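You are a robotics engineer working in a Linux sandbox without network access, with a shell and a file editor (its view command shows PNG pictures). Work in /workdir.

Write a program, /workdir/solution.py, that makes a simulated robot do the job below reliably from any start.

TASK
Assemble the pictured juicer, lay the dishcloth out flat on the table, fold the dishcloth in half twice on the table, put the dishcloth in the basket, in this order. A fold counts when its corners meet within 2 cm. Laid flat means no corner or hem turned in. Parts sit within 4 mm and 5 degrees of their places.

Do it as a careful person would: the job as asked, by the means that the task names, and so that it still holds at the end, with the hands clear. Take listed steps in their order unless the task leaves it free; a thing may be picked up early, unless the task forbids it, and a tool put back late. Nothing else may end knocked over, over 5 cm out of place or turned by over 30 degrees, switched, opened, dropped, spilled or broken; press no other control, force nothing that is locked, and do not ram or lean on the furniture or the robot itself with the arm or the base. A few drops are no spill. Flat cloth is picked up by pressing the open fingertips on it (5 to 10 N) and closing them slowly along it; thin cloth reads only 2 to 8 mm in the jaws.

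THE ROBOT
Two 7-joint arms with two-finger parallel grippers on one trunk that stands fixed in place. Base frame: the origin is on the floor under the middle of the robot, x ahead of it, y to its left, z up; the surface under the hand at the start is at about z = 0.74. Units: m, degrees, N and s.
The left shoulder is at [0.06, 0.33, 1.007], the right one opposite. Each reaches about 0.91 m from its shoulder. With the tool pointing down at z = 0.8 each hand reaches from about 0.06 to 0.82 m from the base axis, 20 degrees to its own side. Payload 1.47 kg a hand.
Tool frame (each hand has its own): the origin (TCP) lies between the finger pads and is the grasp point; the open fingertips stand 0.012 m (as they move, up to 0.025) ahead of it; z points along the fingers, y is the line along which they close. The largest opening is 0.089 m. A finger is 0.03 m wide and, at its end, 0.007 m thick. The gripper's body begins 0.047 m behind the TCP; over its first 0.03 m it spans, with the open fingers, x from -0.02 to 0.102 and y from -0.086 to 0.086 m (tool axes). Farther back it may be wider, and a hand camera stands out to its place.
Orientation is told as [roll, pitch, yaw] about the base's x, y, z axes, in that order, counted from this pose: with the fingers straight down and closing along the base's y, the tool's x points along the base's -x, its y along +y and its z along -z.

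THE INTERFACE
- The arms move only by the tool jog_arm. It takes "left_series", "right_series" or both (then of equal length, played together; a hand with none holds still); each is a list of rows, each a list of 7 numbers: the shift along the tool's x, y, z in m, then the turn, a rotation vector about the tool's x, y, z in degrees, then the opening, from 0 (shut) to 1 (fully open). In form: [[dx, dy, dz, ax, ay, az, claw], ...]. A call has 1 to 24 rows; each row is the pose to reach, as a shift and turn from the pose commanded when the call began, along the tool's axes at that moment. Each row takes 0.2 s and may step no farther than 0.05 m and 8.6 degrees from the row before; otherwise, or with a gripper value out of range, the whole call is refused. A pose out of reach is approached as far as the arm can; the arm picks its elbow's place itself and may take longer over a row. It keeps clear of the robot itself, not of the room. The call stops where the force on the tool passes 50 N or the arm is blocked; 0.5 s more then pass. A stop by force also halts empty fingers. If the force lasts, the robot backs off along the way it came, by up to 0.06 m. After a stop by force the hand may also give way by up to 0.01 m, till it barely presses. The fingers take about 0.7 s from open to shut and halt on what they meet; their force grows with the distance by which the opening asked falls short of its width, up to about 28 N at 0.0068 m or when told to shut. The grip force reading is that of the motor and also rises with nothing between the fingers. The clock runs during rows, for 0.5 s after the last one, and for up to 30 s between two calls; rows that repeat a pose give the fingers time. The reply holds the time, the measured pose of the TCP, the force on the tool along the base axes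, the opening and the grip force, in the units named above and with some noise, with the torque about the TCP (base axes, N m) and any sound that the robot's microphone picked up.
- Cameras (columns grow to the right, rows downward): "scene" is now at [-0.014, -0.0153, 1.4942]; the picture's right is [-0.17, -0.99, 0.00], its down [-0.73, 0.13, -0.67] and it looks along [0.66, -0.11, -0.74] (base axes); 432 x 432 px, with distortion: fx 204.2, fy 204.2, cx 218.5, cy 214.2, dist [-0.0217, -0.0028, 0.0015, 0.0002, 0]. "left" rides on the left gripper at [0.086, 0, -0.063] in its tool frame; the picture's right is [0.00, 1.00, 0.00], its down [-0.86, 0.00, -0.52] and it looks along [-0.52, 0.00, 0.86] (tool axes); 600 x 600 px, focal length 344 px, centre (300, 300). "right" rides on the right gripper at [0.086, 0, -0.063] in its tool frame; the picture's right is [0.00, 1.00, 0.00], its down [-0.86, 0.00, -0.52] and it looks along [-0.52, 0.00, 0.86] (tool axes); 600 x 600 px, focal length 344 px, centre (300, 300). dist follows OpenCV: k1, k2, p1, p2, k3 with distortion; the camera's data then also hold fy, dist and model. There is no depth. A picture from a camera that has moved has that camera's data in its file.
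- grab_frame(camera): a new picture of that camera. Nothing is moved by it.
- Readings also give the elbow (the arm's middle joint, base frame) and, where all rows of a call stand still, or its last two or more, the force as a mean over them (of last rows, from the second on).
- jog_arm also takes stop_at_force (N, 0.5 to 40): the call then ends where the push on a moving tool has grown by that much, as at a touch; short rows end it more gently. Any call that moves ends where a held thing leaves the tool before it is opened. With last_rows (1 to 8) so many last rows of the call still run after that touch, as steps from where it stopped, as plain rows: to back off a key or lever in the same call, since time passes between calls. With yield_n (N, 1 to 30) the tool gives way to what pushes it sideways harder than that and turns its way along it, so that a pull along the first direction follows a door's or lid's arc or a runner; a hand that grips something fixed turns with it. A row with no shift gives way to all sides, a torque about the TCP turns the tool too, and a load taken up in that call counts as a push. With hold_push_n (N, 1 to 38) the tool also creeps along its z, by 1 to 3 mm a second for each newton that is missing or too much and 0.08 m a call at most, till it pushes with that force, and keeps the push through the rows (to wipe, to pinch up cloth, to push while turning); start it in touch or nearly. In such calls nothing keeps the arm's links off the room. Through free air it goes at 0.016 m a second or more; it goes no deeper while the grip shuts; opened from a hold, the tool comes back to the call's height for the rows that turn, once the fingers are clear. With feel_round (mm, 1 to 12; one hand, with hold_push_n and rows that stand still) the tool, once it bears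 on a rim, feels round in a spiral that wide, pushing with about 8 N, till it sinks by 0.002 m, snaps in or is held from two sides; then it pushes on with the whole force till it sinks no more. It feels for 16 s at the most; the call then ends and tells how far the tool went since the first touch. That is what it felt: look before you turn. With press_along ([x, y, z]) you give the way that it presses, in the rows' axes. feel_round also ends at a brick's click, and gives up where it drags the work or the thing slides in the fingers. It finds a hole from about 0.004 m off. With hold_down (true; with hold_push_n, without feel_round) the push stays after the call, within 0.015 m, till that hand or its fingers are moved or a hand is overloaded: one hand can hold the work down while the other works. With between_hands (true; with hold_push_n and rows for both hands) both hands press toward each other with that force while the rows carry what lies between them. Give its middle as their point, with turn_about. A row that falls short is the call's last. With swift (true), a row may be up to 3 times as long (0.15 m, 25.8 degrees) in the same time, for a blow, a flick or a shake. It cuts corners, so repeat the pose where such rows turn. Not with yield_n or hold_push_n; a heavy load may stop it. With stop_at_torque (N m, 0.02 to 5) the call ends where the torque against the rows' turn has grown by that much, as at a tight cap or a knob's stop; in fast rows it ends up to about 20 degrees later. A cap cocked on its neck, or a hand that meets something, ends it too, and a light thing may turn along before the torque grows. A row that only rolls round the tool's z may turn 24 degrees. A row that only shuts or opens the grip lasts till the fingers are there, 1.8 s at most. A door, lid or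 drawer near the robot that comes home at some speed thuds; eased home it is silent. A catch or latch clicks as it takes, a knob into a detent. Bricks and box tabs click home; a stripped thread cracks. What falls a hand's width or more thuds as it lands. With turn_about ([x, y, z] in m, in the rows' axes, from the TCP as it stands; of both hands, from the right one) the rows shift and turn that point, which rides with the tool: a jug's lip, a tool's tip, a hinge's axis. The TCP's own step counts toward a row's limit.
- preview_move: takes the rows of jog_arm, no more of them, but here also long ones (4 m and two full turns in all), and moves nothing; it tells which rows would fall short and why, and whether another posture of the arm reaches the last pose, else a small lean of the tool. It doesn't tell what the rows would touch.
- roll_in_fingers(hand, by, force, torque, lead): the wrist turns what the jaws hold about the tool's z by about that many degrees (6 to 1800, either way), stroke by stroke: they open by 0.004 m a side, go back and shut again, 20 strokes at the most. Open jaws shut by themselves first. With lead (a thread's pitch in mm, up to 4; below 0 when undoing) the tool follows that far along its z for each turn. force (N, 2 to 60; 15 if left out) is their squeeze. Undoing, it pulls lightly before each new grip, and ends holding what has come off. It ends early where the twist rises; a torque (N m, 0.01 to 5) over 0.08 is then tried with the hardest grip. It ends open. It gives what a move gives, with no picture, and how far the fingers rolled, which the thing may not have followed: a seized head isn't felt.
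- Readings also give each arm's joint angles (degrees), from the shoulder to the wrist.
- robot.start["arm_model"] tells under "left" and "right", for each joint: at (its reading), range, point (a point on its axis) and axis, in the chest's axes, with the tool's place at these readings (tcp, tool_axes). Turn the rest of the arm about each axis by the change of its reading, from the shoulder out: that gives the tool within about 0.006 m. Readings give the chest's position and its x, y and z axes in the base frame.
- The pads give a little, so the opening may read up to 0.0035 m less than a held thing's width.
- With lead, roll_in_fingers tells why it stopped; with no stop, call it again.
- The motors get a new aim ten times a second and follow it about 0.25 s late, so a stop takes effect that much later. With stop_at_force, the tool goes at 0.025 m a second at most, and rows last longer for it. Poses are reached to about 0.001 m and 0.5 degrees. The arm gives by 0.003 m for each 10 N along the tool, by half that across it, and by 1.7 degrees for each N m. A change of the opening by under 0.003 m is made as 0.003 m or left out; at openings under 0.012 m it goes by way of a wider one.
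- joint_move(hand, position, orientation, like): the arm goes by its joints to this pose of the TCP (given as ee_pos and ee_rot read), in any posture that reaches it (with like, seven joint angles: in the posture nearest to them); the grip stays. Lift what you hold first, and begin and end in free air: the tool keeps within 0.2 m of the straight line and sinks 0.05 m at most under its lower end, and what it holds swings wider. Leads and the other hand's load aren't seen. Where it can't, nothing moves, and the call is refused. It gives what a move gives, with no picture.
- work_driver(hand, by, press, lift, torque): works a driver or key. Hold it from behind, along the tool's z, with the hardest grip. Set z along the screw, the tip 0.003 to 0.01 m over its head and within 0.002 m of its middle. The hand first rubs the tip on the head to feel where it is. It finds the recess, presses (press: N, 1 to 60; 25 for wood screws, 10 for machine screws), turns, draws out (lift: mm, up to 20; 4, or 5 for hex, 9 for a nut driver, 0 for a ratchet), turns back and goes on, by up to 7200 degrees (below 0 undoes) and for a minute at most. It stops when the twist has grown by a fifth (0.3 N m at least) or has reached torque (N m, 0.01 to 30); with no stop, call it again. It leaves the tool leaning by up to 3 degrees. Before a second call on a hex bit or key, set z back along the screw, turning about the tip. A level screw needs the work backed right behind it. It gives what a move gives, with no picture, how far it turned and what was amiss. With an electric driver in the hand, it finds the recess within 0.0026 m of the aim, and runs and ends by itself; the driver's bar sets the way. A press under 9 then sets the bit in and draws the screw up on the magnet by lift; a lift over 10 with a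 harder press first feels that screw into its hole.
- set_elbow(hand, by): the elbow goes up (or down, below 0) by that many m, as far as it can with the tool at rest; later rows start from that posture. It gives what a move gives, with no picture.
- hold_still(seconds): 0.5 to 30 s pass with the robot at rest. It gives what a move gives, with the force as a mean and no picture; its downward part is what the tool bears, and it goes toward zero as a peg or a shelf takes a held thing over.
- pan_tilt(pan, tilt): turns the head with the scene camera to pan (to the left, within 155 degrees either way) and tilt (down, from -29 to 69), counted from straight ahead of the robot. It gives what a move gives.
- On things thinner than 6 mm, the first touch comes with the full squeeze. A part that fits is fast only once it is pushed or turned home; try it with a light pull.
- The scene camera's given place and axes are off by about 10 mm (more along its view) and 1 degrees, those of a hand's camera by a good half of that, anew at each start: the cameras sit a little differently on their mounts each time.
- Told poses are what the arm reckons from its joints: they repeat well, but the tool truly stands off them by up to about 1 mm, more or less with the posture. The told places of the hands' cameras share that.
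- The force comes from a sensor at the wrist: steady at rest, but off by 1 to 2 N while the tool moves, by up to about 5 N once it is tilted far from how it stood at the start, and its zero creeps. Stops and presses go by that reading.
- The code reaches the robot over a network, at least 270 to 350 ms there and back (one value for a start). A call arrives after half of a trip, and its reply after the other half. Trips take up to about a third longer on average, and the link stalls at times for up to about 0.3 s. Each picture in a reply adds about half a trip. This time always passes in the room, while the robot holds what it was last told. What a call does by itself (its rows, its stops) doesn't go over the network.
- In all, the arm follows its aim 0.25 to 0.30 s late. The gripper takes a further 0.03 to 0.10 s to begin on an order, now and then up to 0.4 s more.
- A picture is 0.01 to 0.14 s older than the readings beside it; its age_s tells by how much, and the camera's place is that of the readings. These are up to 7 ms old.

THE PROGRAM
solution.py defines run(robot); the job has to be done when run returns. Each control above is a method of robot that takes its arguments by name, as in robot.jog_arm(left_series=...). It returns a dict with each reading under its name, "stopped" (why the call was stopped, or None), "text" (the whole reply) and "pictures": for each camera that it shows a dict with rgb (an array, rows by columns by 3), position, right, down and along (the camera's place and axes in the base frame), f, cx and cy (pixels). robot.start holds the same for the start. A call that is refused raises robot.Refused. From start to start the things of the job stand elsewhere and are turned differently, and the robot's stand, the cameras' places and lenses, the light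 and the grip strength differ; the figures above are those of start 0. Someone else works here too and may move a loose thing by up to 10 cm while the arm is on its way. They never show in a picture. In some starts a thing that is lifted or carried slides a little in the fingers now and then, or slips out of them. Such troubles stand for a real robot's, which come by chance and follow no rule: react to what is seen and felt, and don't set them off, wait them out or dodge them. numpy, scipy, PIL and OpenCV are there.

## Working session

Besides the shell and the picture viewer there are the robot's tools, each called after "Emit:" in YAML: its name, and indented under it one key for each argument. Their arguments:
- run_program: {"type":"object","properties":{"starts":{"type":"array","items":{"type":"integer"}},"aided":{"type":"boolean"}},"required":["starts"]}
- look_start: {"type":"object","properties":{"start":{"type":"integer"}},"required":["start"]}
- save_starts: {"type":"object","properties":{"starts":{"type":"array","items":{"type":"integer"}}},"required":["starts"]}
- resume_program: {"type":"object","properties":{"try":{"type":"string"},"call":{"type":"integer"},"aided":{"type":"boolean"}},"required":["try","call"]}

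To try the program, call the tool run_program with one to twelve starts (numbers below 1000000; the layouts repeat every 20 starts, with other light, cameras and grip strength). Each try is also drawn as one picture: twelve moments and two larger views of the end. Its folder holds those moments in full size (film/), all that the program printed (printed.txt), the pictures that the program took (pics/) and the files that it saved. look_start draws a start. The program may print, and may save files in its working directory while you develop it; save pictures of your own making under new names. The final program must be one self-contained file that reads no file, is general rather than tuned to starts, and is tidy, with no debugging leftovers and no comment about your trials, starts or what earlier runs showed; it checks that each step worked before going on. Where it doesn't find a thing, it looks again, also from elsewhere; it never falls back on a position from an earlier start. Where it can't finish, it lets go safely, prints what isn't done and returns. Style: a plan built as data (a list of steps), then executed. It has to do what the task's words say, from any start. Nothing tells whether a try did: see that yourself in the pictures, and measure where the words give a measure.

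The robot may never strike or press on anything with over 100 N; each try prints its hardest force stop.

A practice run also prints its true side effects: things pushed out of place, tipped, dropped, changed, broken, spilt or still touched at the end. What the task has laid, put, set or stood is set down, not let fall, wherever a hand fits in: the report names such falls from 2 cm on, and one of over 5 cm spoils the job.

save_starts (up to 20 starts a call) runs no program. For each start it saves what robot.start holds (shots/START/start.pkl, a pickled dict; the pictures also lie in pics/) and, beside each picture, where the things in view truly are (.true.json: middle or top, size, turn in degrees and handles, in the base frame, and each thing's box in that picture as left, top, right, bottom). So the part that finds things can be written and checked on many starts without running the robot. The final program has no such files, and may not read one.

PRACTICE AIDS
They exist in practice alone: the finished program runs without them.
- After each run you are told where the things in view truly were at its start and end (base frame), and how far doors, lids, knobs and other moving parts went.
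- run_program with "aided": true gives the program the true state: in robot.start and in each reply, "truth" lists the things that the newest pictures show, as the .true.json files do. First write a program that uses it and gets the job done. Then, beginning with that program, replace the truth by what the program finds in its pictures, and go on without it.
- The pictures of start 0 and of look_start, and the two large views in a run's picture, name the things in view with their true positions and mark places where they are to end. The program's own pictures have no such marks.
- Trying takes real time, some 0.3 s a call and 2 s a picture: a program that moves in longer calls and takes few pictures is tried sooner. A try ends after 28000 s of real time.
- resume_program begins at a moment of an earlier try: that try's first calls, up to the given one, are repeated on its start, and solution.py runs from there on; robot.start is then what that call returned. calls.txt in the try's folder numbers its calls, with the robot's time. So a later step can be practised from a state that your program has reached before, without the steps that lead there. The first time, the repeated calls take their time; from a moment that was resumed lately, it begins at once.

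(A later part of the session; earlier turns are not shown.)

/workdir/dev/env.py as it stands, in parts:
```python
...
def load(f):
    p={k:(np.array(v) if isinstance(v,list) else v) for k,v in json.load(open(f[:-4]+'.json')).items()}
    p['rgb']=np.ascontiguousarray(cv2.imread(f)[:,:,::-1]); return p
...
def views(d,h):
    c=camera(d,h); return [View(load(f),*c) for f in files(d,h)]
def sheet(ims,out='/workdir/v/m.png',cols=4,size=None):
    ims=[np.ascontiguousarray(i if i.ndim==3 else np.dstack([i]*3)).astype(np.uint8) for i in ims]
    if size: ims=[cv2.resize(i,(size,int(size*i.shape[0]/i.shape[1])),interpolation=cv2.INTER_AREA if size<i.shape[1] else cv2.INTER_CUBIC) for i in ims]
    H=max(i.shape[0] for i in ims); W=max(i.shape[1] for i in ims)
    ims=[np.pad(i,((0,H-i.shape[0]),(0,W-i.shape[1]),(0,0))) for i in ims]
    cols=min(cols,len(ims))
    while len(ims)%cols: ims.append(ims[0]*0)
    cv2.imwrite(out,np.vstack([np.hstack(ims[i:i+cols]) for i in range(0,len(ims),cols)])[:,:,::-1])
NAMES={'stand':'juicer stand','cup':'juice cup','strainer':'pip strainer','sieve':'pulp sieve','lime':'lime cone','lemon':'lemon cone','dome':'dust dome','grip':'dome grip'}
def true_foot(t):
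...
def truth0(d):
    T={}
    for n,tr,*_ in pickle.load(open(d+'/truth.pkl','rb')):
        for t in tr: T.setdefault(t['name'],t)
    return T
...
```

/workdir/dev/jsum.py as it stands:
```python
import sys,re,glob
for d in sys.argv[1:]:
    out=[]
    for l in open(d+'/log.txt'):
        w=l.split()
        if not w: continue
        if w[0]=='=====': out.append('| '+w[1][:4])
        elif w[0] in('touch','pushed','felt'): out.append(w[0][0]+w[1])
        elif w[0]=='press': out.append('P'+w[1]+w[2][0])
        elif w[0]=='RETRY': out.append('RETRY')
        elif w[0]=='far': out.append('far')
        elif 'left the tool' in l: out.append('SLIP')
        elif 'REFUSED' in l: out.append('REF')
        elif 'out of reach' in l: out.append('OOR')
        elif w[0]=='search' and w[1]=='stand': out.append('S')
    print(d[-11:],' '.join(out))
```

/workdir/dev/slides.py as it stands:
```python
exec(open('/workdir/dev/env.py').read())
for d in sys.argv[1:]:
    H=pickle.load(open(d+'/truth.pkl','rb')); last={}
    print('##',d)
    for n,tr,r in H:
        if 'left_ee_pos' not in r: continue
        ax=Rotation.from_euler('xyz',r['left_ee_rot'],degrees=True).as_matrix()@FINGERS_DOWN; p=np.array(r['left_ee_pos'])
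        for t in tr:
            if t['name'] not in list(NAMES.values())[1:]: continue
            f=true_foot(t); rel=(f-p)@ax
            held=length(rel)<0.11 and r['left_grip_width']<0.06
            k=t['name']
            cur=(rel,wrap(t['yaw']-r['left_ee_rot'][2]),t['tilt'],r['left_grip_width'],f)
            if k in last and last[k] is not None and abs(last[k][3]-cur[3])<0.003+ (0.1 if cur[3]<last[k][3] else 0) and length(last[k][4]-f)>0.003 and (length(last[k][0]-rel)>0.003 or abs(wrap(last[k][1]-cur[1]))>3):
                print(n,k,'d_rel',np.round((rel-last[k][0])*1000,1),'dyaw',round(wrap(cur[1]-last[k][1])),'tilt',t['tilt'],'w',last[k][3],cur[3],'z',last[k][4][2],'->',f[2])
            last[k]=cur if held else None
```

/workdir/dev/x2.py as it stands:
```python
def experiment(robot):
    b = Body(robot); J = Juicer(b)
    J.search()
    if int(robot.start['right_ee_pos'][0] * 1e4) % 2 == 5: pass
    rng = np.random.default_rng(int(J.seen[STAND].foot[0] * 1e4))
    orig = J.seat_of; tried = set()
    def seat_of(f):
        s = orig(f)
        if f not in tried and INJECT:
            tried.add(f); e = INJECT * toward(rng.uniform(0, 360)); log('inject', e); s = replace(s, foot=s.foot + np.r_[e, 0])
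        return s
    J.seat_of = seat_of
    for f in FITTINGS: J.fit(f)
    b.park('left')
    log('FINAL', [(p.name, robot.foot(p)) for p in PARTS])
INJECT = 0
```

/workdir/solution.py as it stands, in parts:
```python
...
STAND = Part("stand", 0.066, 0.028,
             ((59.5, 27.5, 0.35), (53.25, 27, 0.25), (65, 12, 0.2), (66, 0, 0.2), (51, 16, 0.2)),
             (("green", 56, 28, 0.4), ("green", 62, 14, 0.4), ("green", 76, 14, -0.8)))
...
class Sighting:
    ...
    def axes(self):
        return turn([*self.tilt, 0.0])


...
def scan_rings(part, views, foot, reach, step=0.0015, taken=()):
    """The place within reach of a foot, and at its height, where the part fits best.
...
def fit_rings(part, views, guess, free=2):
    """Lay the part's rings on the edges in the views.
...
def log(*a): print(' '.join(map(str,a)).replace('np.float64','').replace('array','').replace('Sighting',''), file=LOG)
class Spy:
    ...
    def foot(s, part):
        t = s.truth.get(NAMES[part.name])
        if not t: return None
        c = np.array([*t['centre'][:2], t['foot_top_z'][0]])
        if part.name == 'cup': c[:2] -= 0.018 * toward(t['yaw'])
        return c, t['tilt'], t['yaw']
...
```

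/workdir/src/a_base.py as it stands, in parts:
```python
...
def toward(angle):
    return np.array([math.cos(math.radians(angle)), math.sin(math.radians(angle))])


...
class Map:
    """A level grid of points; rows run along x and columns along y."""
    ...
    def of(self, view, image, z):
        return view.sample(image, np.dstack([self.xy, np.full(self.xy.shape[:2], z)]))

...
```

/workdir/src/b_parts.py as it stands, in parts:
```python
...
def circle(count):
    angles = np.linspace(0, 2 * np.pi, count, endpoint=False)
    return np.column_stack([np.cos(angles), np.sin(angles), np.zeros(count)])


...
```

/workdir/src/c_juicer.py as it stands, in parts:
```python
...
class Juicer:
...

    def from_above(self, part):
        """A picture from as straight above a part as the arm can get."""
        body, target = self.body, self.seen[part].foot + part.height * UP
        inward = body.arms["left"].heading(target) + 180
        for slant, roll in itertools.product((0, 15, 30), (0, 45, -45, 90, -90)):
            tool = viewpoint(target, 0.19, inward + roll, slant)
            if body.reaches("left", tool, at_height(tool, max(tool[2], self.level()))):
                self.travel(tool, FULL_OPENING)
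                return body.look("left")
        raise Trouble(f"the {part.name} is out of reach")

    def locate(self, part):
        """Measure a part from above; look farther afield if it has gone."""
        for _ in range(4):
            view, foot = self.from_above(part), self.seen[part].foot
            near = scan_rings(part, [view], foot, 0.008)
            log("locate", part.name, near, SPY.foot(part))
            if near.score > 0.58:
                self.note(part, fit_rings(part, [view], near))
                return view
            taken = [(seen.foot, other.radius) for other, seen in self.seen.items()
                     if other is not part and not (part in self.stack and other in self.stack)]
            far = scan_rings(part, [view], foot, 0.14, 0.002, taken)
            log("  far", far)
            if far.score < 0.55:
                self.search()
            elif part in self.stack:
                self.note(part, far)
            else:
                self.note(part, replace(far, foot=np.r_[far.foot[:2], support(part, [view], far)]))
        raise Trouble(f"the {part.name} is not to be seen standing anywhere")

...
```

```bash
cd /workdir && python3 - <<'E'
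s=open('src/c_juicer.py').read()
def rep(a,b):
    global s
    assert s.count(a)==1,a
    s=s.replace(a,b)
rep('''    def from_above(self, part):
''','''    def from_above(self, part, rolls=(0, 45, -45, 90, -90)):
''')
rep('''itertools.product((0, 15, 30), (0, 45, -45, 90, -90)):''','''itertools.product((0, 15, 30), rolls):''')
rep('''    def locate(self, part):
''','''    def true_up(self):
        """Shift the left camera's mount so that the stand is seen in one place from all sides."""
        terms, feet = [], []
        for roll in (100, -100, 0):
            view = self.from_above(STAND, (roll, roll / 2, 0))
            seen = fit_rings(STAND, [view], scan_rings(STAND, [view], self.seen[STAND].foot, 0.008))
            terms.append(np.c_[np.eye(2), -view.axes[:2, :2]])
            feet.append(seen.foot[:2] - self.seen[STAND].foot[:2])
        terms, feet = np.vstack([*terms, np.diag([0, 0, 0.2, 0.2])]), np.r_[np.ravel(feet), np.zeros(4)]
        answer = np.linalg.lstsq(terms, feet)[0]
        log("true_up", answer, terms @ answer - feet)
        if abs(terms @ answer - feet).max() < 0.001:
            self.body.cameras["left"][0][:2] += answer[2:]

    def locate(self, part):
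''')
open('src/c_juicer.py','w').write(s)
E
sed -i 's/^    J.search()/    J.search(); J.true_up()/' dev/x2.py
cat dev/lib0.py | sed -n 1,200p; cat runs/005_start9/solution.py | sed -n '/^def run/,$p'
```

```text
import math, time, pickle
import numpy as np, cv2
from scipy.spatial.transform import Rotation as Rot
R0 = np.diag([-1., 1., -1.])
def rpy(r=0,p=0,y=0): return Rot.from_euler('xyz',[r,p,y],degrees=True).as_matrix()@R0
def to_rpy(R): return Rot.from_matrix(R@R0).as_euler('xyz',degrees=True)
class Bot:
    def __init__(s, robot):
        s.r=robot; s.last=robot.start; s.cmd={}; s.claw={}
        for h in ('left','right'):
            s.sync(h); s.claw[h]=min(1,s.last[h+'_grip_width']/0.0888)
    def pose(s,h): return np.array(s.last[h+'_ee_pos']), rpy(*s.last[h+'_ee_rot'])
    def sync(s,h): s.cmd[h]=s.pose(h)
    def move(s,h,p=None,R=None,claw=None,step=0.04,astep=8,hold=0,**kw):
        p0,Ra=s.cmd[h]
        p=p0 if p is None else np.array(p,float); R=Ra if R is None else R
        c0=s.claw[h]; c=c0 if claw is None else claw
        rv=Rot.from_matrix(Ra.T@R).as_rotvec()
        n=max(1,math.ceil(np.linalg.norm(p-p0)/step),math.ceil(np.degrees(np.linalg.norm(rv))/astep))
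        way=[(p0+(p-p0)*k/n,Ra@Rot.from_rotvec(rv*k/n).as_matrix(),c) for k in range(1,n+1)]
        way+=[way[-1]]*hold
        return s.play({h:way},**kw)
    def play(s,ways,**kw):
        n=max(len(w) for w in ways.values())
        for i in range(0,n,24):
            args={}
            for h,w in ways.items():
                p0,Ra=s.cmd[h]
                args[h+'_series']=[[*map(float,Ra.T@(p-p0)),*map(float,Rot.from_matrix(Ra.T@R).as_rotvec(degrees=True)),float(c)] for p,R,c in w[i:i+24]]
            s.last=s.r.jog_arm(**args,**kw)
            for h,w in ways.items():
                p,R,c=w[i:i+24][-1]; s.cmd[h]=(p,R); s.claw[h]=c
                if s.last['stopped'] or kw.get('hold_push_n'): s.sync(h)
            if s.last['stopped']: print('STOP',s.last['stopped']); break
        return s.last
    def pic(s,c): 
        r=s.r.grab_frame(camera=c); return r['pictures'][c]
def truth(r): return {t['name']:t for t in r['truth']}
def save(name,pic): cv2.imwrite(name+'.png',pic['rgb'][:,:,::-1])
def show(b,h,tag=''):
    r=b.last; print(tag,h,'t',r['time_s'],r[h+'_ee_pos'],r[h+'_ee_rot'],'F',r[h+'_wrist_force'],'w',r[h+'_grip_width'],r[h+'_finger_force'],r['stopped'],[l for l in r['text'].split('\n') if 'sound' in l or 'heard' in l])
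def cloth(r,tag=''):
    t=truth(r).get('dishcloth')
    if t: print(tag,'cloth',t['own_corners'],t['lies_open'],t['top_z'])
def look_R(cam_dir, up=(0,0,1)):
    a=np.array(cam_dir,float); a/=np.linalg.norm(a)
    d=np.array(up,float); d=d-a*(d@a); d/=np.linalg.norm(d)
    r=np.cross(d,a)
    C=np.array([[0,1,0],[-0.856,0,-0.517],[-0.517,0,0.856]]).T
    return np.column_stack([r,d,a])@np.linalg.inv(C)
class Kin:
    def __init__(s,start,h):
        m=start['arm_model'][h]; C=np.array(start['chest axes']).T; o=np.array(start['chest position'])
        s.q0=np.radians(m['at']); s.lo,s.hi=np.radians(m['range']).T
        s.pt=np.array(m['point'])@C.T+o; s.ax=np.array(m['axis'])@C.T; s.ax/=np.linalg.norm(s.ax,axis=1)[:,None]
        s.tcp=C@np.array(m['tcp'])+o; s.R=Rot.from_matrix(C@np.array(m['tool_axes']).T).as_matrix()
    def fk(s,q):
        Rs=Rot.from_rotvec(s.ax*(q-s.q0)[:,None]).as_matrix()
        R=np.eye(3); t=np.zeros(3); P=np.empty((7,3)); A=np.empty((7,3))
        for i in range(7):
            P[i]=R@s.pt[i]+t; A[i]=R@s.ax[i]
            R=R@Rs[i]; t=P[i]-R@s.pt[i]
        return R@s.tcp+t,R@s.R,P,A
    def ik(s,p,R,q,pref=None,it=80):
        q=np.array(q,float)
        for k in range(it):
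            t,Rt,P,A=s.fk(q)
            e=np.r_[p-t,0.3*Rot.from_matrix(R@Rt.T).as_rotvec()]
            J=np.vstack([np.cross(A,t-P).T,0.3*A.T])
            Ji=J.T@np.linalg.inv(J@J.T+4e-4*np.eye(6))
            d=Ji@e
            if pref is not None and k<it-15: d+=(np.eye(7)-Ji@J)@(0.3*np.array([0,0,1,0,.3,0,0])*(pref-q))
            elif np.linalg.norm(e)<1e-4: break
            d*=min(1,0.3/(np.abs(d).max()+1e-9))
            q=np.clip(q+d,s.lo+0.03,s.hi-0.03)
        t,Rt,P,A=s.fk(q)
        return q,np.linalg.norm(np.r_[p-t,0.3*Rot.from_matrix(R@Rt.T).as_rotvec()])
def interp(poses,n):
    pass
def multi(b,keys,step=0.03,astep=8,hold=0,**kw):
    """keys: list of dict hand->(p,R[,claw])"""
    hands=sorted({h for k in keys for h in k})
    cur={h:(*b.cmd[h],b.claw[h]) for h in hands}; ways={h:[] for h in hands}
    for k in keys:
        tgt={h:(tuple(k[h])+(cur[h][2],))[:3] if h in k else cur[h] for h in hands}
        rv={h:Rot.from_matrix(cur[h][1].T@tgt[h][1]).as_rotvec() for h in hands}
        n=max(max(1,math.ceil(np.linalg.norm(np.array(tgt[h][0])-cur[h][0])/step),math.ceil(np.degrees(np.linalg.norm(rv[h]))/astep)) for h in hands)
        for h in hands:
            p0,Ra,c0=cur[h]; p=np.array(tgt[h][0],float)
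            ways[h]+=[(p0+(p-p0)*i/n,Ra@Rot.from_rotvec(rv[h]*i/n).as_matrix(),tgt[h][2]) for i in range(1,n+1)]
            cur[h]=(p,tgt[h][1],tgt[h][2])
    for h in hands: ways[h]+=[ways[h][-1]]*hold
    return b.play(ways,**kw)
def jm(b,h,p,R,rel=None):
    k=Kin(b.r.start,h); sh=k.pt[0]; hd=math.degrees(math.atan2(p[1]-sh[1],p[0]-sh[0]))
    s=-1 if h=='left' else 1
    yaw=math.degrees(math.atan2(R[1,1],R[0,1]))-90
    j7=(-s*(yaw-hd))%360-180
    q,e=k.ik(np.array(p,float),R,np.radians([s*hd,10,0,110,0,60,np.clip(j7,-165,165)]),pref=np.zeros(7))
    b.last=b.r.joint_move(hand=h,position=[float(v) for v in p],orientation=[float(v) for v in to_rpy(R)],like=[float(v) for v in np.degrees(q)])
    b.cmd[h]=(np.array(p,float),R)
    print('jm',h,np.round(np.degrees(q)),round(e,4),b.last[h+'_joint angles'],b.last[h+'_ee_pos'],b.last['time_s'],b.last['stopped'])
def pinch(b,h,xy,R,w=0.4,F=7,n=10):
    b.move(h,[xy[0],xy[1],0.775],R,claw=w,hold=1)
    p,R=b.cmd[h]
    b.play({h:[(p,R,w)]*6+[(p,R,c) for c in np.linspace(w,0,n)]+[(p,R,0)]*2},hold_push_n=F); show(b,h,'pinched')
def tilt(R,d,deg):
    """lean the tool so that the fingers point toward horizontal direction d"""
    d=np.array([d[0],d[1],0.]); d/=np.linalg.norm(d)
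    return Rot.from_rotvec(np.cross([0,0,-1],d)*math.radians(deg)).as_matrix()@R
def project(pic,P):
    d=np.asarray(P,float)-pic['position']
    z=d@np.array(pic['along']); x=d@np.array(pic['right'])/z; y=d@np.array(pic['down'])/z
    if 'dist' in pic:
        k1,k2,p1,p2,k3=pic['dist']; r=x*x+y*y; g=1+r*(k1+r*(k2+r*k3))
        x,y=x*g+2*p1*x*y+p2*(r+2*x*x),y*g+p1*(r+2*y*y)+2*p2*x*y
    return np.stack([pic['f']*x+pic['cx'],pic.get('fy',pic['f'])*y+pic['cy']],-1)
def ortho(pic,x0,x1,y0,y1,z=0.741,res=0.001):
    X,Y=np.meshgrid(np.arange(x1,x0,-res),np.arange(y1,y0,-res),indexing='ij')
    uv=project(pic,np.stack([X,Y,np.full_like(X,z)],-1)).astype(np.float32)
    return cv2.remap(pic['rgb'],uv[...,0],uv[...,1],cv2.INTER_LINEAR)
def load(f):
    import json
    p={k:(np.array(v) if isinstance(v,list) else v) for k,v in json.load(open(f[:-4]+'.json')).items()}
    p['rgb']=np.ascontiguousarray(cv2.imread(f)[:,:,::-1]); return p
def corners(b): return np.array(truth(b.last)['dishcloth']['own_corners'])
def yaw_of(v): return math.degrees(math.atan2(v[1],v[0]))
CAM=np.array([0.086,0,-0.063]); ALONG=np.array([-0.517,0,0.856])
def view(target,dist,yaw,off=0,side=0):
    """camera looks at target; off=0 straight down, off=31 tool upright"""
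    R=Rot.from_euler('z',yaw,degrees=True).as_matrix()@rpy(side,31.1-off,0)
    return np.array(target,float)-dist*(R@ALONG)-R@CAM,R
def run(robot):
    b=Bot(robot)
    T=truth(robot.start)
    C=np.array(T['dishcloth']['own_corners'])
    t0=time.time()
    jm(b,'right',[0.5,-0.25,0.95],rpy(0,0,180))
    jm(b,'left',[0.33,0.05,0.95],rpy(0,0,0))
    b.pic('right')
    pr=C[0]+[-0.015,-0.012,0]
    pl=C[3]+[0,-0.02,0]
    b.move('right',[pr[0],pr[1],0.83],rpy(0,0,180),claw=0.4); b.pic('right')
    pinch(b,'right',pr,rpy(0,0,180)); b.pic('right')
    b.move('right',[0.53,-0.16,0.82],tilt(rpy(0,0,180),[-1,0],10)); cloth(b.last)
    b.move('left',[pl[0],pl[1],0.83],rpy(0,0,0),claw=0.4)
    pinch(b,'left',pl,rpy(0,0,0)); b.pic('left')
    RL=rpy(0,0,0); RR=rpy(0,0,180)
    multi(b,[{'left':([0.3,-0.08,0.85],RL),'right':([0.52,-0.12,0.85],RR)},
             {'left':([0.24,-0.2,1.14],tilt(RL,[0,-1],35)),'right':([0.48,-0.2,1.14],RR)}],hold=3); show(b,'left'); show(b,'right'); cloth(b.last)
    b.pic('scene');b.pic('left');b.pic('right')
    for d in (0.26,0.27,0.28):
        multi(b,[{'right':([0.24+d,-0.2,1.14],RR)}],hold=3); show(b,'left'); show(b,'right'); cloth(b.last)
        if abs(b.last['right_wrist_force'][0])>2: break
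    d-=0.01
    b.pic('scene')
    multi(b,[{'left':([0.23,-0.42,1.15],tilt(RL,[0,-1],55)),'right':([0.23+d,-0.42,1.15],RR)}],hold=3); show(b,'left'); show(b,'right'); cloth(b.last)
    b.pic('scene')
    multi(b,[{'left':([0.23,-0.38,1.08],tilt(RL,[0,-1],55)),'right':([0.23+d,-0.38,1.08],RR)},
             {'left':([0.23,-0.2,0.9],tilt(RL,[0,-1],35)),'right':([0.23+d,-0.2,0.9],tilt(RR,[0,-1],20))}],step=0.02); show(b,'left'); show(b,'right'); cloth(b.last)
    b.pic('scene')
    multi(b,[{'left':([0.23,-0.08,0.79],tilt(RL,[0,-1],35)),'right':([0.23+d,-0.08,0.79],tilt(RR,[0,-1],35))},
             {'left':([0.23,-0.04,0.772],tilt(RL,[0,-1],35)),'right':([0.23+d,-0.04,0.772],tilt(RR,[0,-1],35))}],step=0.02); show(b,'left'); show(b,'right'); cloth(b.last)
    b.pic('scene');b.pic('left');b.pic('right')
    multi(b,[{h:(*b.cmd[h],0.3) for h in ('left','right')}],hold=3); cloth(b.last)
    multi(b,[{h:(b.cmd[h][0]+[0,0.03,0.04],b.cmd[h][1]) for h in ('left','right')},{h:(b.cmd[h][0]+[0,0.03,0.2],b.cmd[h][1],1) for h in ('left','right')}]); cloth(b.last)
    b.move('left',[0.35,0.25,1.05],rpy(0,0,0))
    b.move('right',[0.42,-0.24,1.05],rpy(0,15,180)); b.pic('right'); b.pic('scene')
    print(truth(b.last)['dishcloth'])
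    print('wall',time.time()-t0)
```

View /workdir/runs/005_start9/film.png

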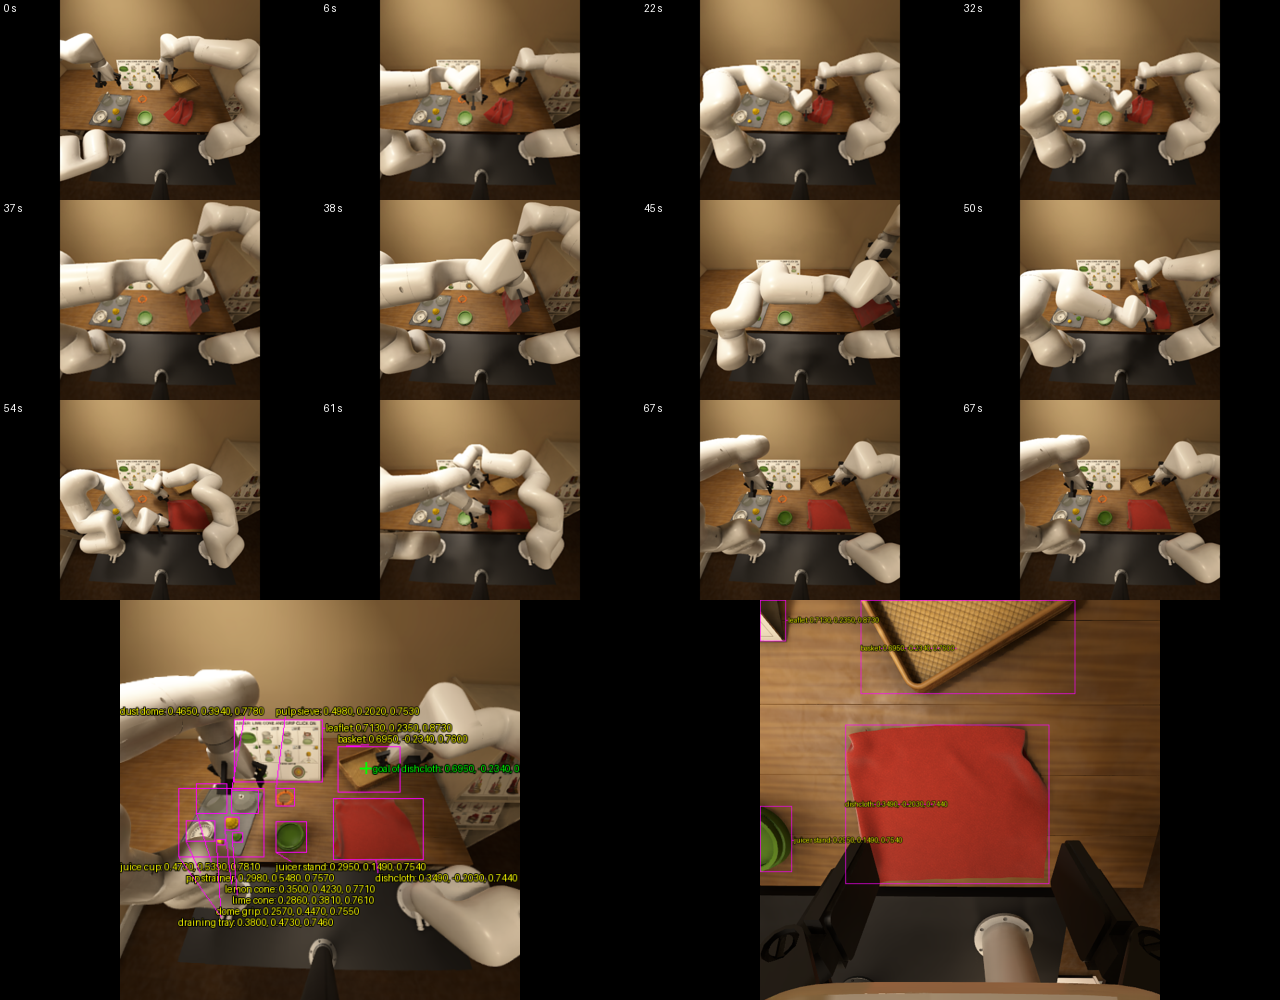

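```bash
cd /workdir && cat > dev/layouts.py <<'E'
import json,glob,numpy as np,pickle
def layout(s):
    T={}
    for f in glob.glob(f'/workdir/shots/{s%20}/pics/*.true.json'):
        j=json.load(open(f))
        for t in (j if isinstance(j,list) else j.get('things',j.get('truth'))): T.setdefault(t['name'],t)
    return T
E
cat > dev/t_lay.py <<'E'
exec(open('/workdir/dev/env.py').read()); exec(open('/workdir/dev/layouts.py').read())
ims=[]
print(layout(0)['dishcloth']); print(layout(0).get('basket')); print(layout(0).get('table top'), layout(0).keys())
for s in range(20):
    T=layout(s); im=np.full((280,310,3),255,np.uint8)
    P=lambda p:(int((0.25-p[1])*300),int((1.0-p[0])*300))
    tb=[t for k,t in T.items() if k.startswith('table')][0]; c=tb.get('centre',tb.get('top'))
    cv2.rectangle(im,P((c[0]-.39,c[1]-.96)),P((c[0]+.39,1)),(200,170,120),-1)
    b=T.get('basket') or T['linen tray']; bc=np.array(b.get('centre',b.get('top')))[:2]; u=toward(b['yaw']); v=toward(b['yaw']+90)
    B=[bc+i*.132*u+j*.107*v for i,j in((1,1),(1,-1),(-1,-1),(-1,1))]
    cv2.fillPoly(im,[np.array([P(q) for q in B])],(150,110,40))
    st=T['juicer stand']['centre']; cv2.circle(im,P(st),20,(0,160,0),-1)
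    C=T['dishcloth']['own_corners']; cv2.polylines(im,[np.array([P(q) for q in C])],True,(220,0,0),1)
    xe=c[0]-.39; yl=st[1]-.15
    cv2.rectangle(im,P((xe+.01,yl)),P((xe+.31,yl-.38)),(0,0,220),1)
    cv2.circle(im,P((.06,-.33)),int(.22*300),(0,0,0),1); cv2.circle(im,P((.06,.33)),int(.865*300),(90,90,90),1); cv2.circle(im,P((.06,.33)),int(.725*300),(90,90,90),1)
    cv2.putText(im,str(s),(5,20),0,.6,(0,0,0),2); ims.append(im)
sheet(ims,cols=5)
E
python3 dev/t_lay.py
```

```text
{'name': 'dishcloth', 'centre': [0.365, -0.425, 0.756], 'corners': [[0.22, -0.468, 0.751], [0.464, -0.54, 0.743], [0.507, -0.399, 0.747], [0.329, -0.265, 0.741]], 'top_z': 0.797, 'own_corners': [[0.492, -0.39, 0.741], [0.434, -0.548, 0.741], [0.263, -0.408, 0.741], [0.329, -0.265, 0.741]], 'lies_open': 0.42, 'box': [268, 228, 329, 290]}
None
None dict_keys(['juicer stand', 'juice cup', 'pip strainer', 'pulp sieve', 'lemon cone', 'dust dome', 'lime cone', 'dome grip', 'dishcloth', 'table', 'linen tray', 'leaflet', 'draining tray'])Traceback (most recent call last):
  File "/workdir/dev/t_lay.py", line 9, in <module>
    b=T.get('basket') or T['linen tray']; bc=np.array(b.get('centre',b.get('top')))[:2]; u=toward(b['yaw']); v=toward(b['yaw']+90)
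                         ~^^^^^^^^^^^^^^
KeyError: 'linen tray'
```

View /workdir/v/m.png

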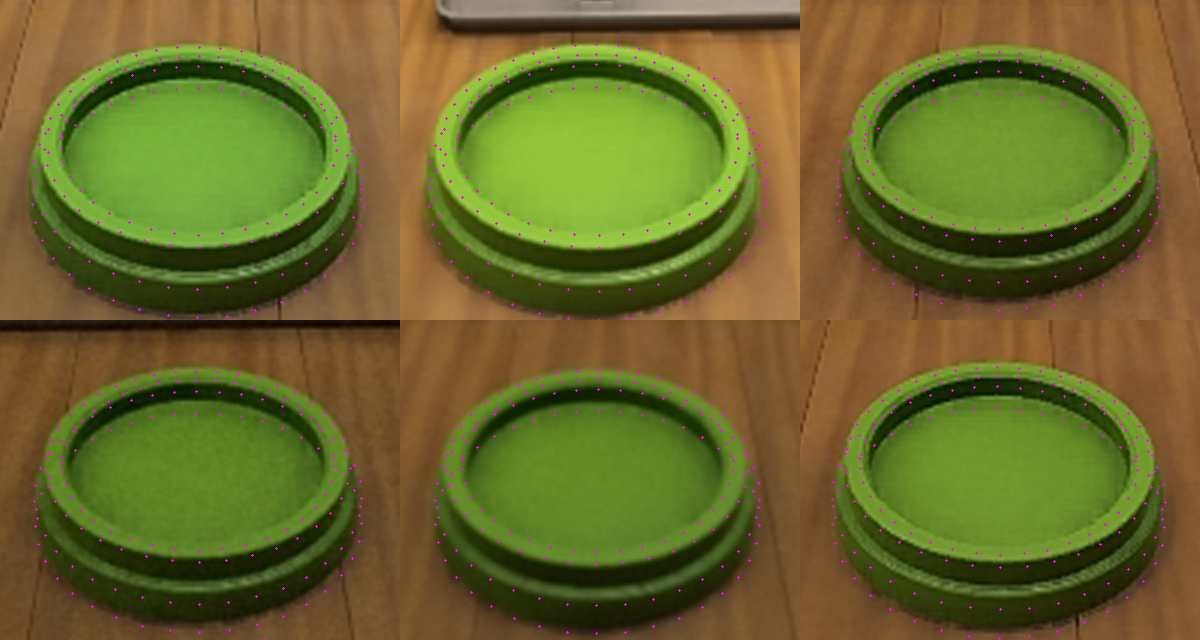

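```bash
cd /workdir && cat >> dev/layouts.py <<'E'
_l=layout
def layout(s):
    T=_l(s)
    if 'linen tray' not in T:
        T['linen tray']=T.get('basket') or {5:{'top':[0.793,-0.354,0.745],'yaw':-73}}.get(s%20) or print('no basket',s) or {'top':[.9,-.3,0],'yaw':-90}
    return T
E
sed -i '/^print(layout/d' dev/t_lay.py; python3 dev/t_lay.py
```

```text
no basket 1
```

View /workdir/v/m.png

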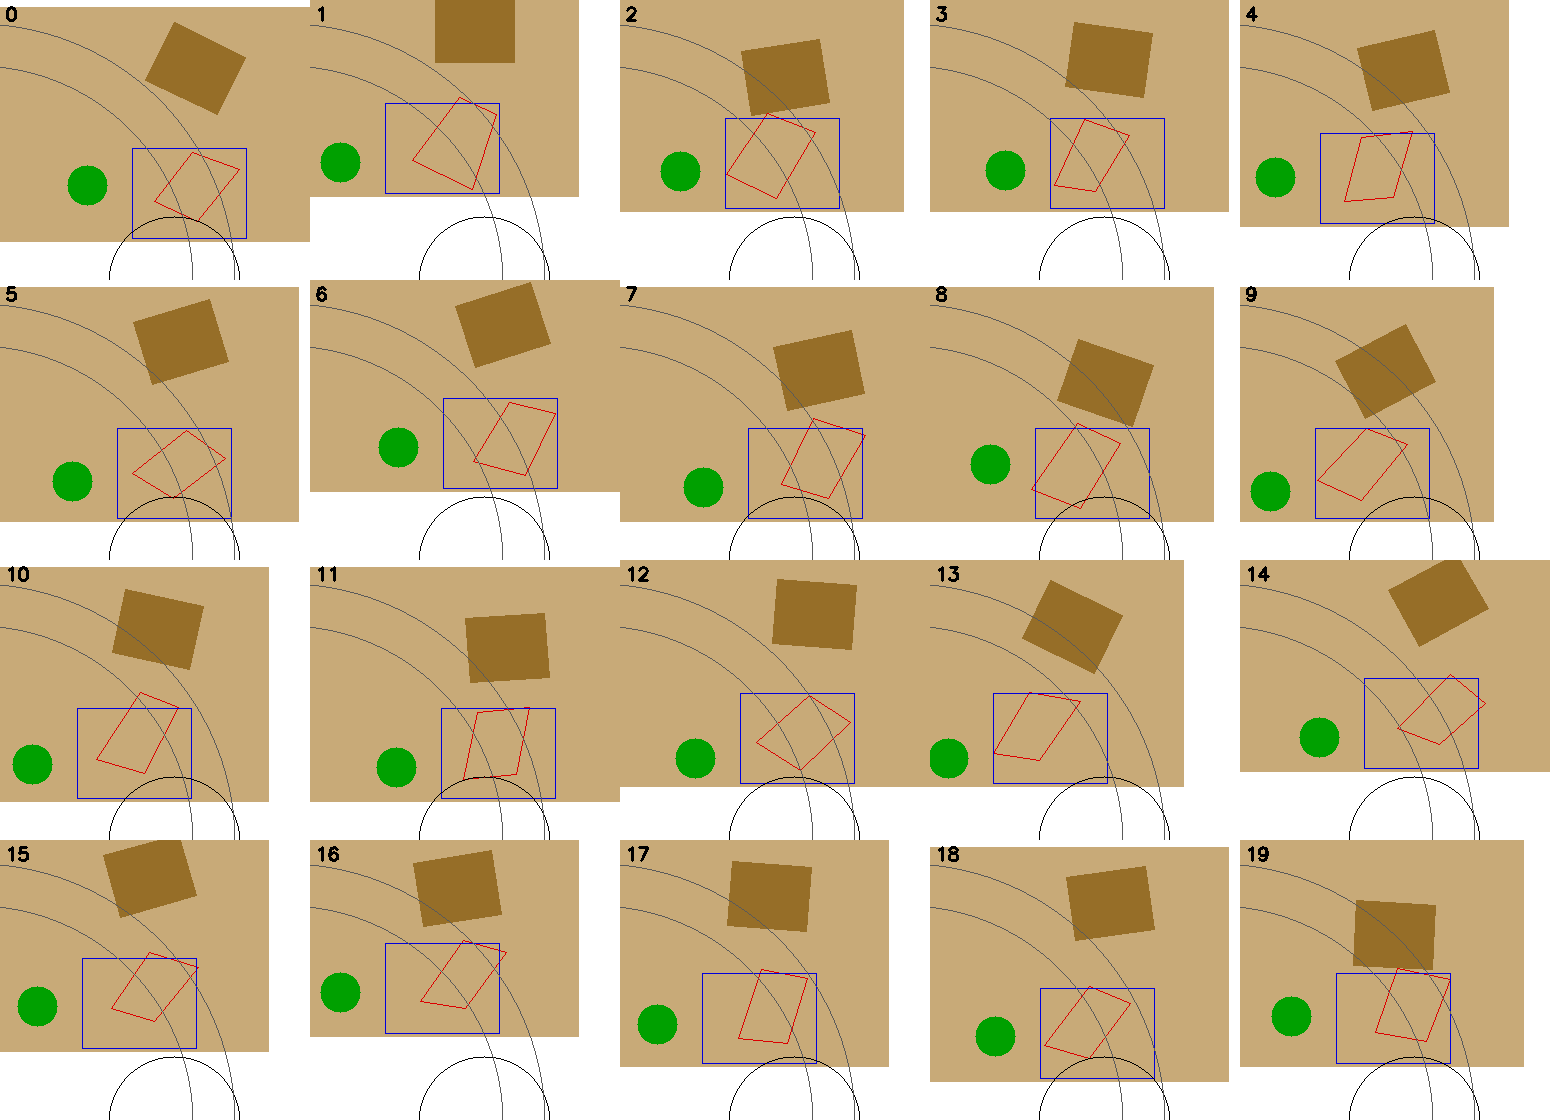

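```bash
cd /workdir && cat > dev/t_heap.py <<'E'
exec(open('/workdir/dev/env.py').read())
ims=[]
for s in (0,3,5,7,14,16):
    d=f'/workdir/runs/007_start{s}'; V=views(d,'right'); T=truth0(d)['dishcloth']
    g=Map(T['centre'],0.2,0.0008); im=g.of(V[5],V[5].rgb,0.742)[::-1,::-1].copy()
    im=np.clip(im*1.25,0,255).astype(np.uint8)
    for i,c in enumerate(T['own_corners']):
        r,cc=(g.xy.shape[0]-1-(np.array(c[:2])-g.origin)/g.step).astype(int); cv2.circle(im,(int(cc),int(r)),4,(0,255,255),1); cv2.putText(im,str(i),(int(cc)+5,int(r)-5),0,.5,(0,255,255),1)
    ims.append(im)
sheet(ims,cols=3)
E
python3 dev/t_heap.py
```

```text
Traceback (most recent call last):
  File "/workdir/dev/t_heap.py", line 4, in <module>
    d=f'/workdir/runs/007_start{s}'; V=views(d,'right'); T=truth0(d)['dishcloth']
                                                           ~~~~~~^^^
  File "<string>", line 38, in truth0
TypeError: string indices must be integers, not 'str'
```

View /workdir/v/m.png

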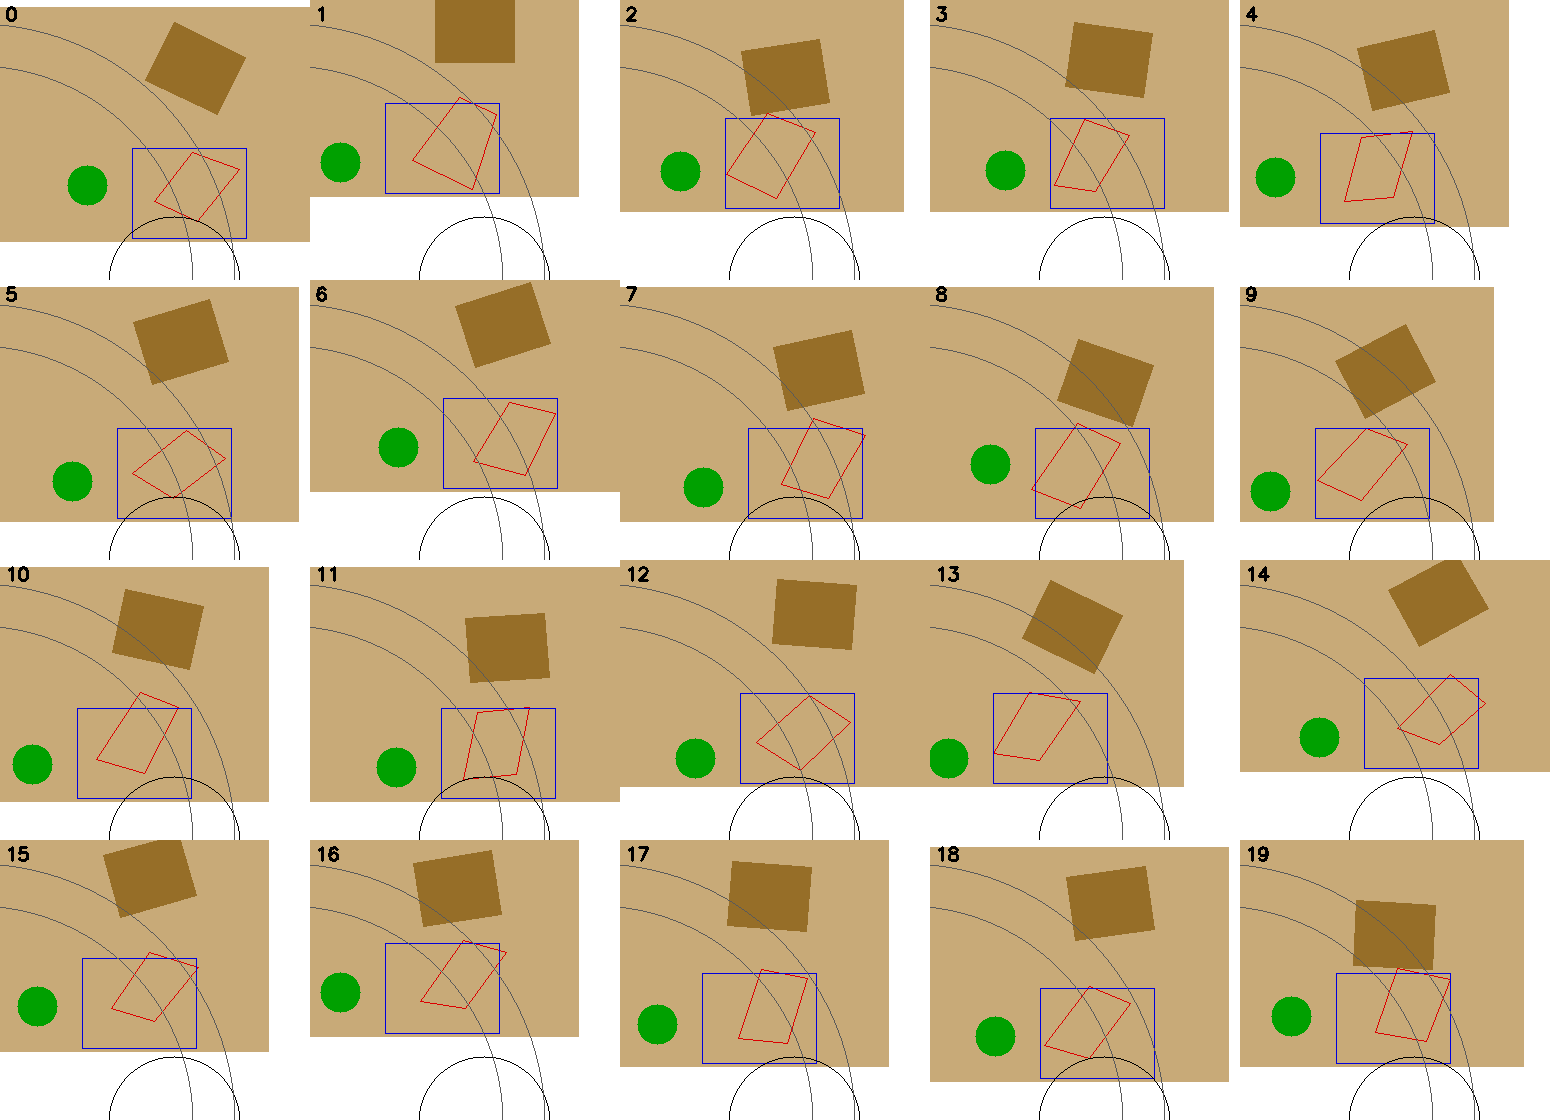

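```bash
cd /workdir && echo "if os.path.exists('/workdir/v/m.png'): os.remove('/workdir/v/m.png')" >> dev/env.py && sed -i "s/T=truth0(d)\['dishcloth'\]/T=layout(s)['dishcloth']/; 1s#\$#; exec(open('/workdir/dev/layouts.py').read())#" dev/t_heap.py && python3 dev/t_heap.py
```

```text
(no output)
```

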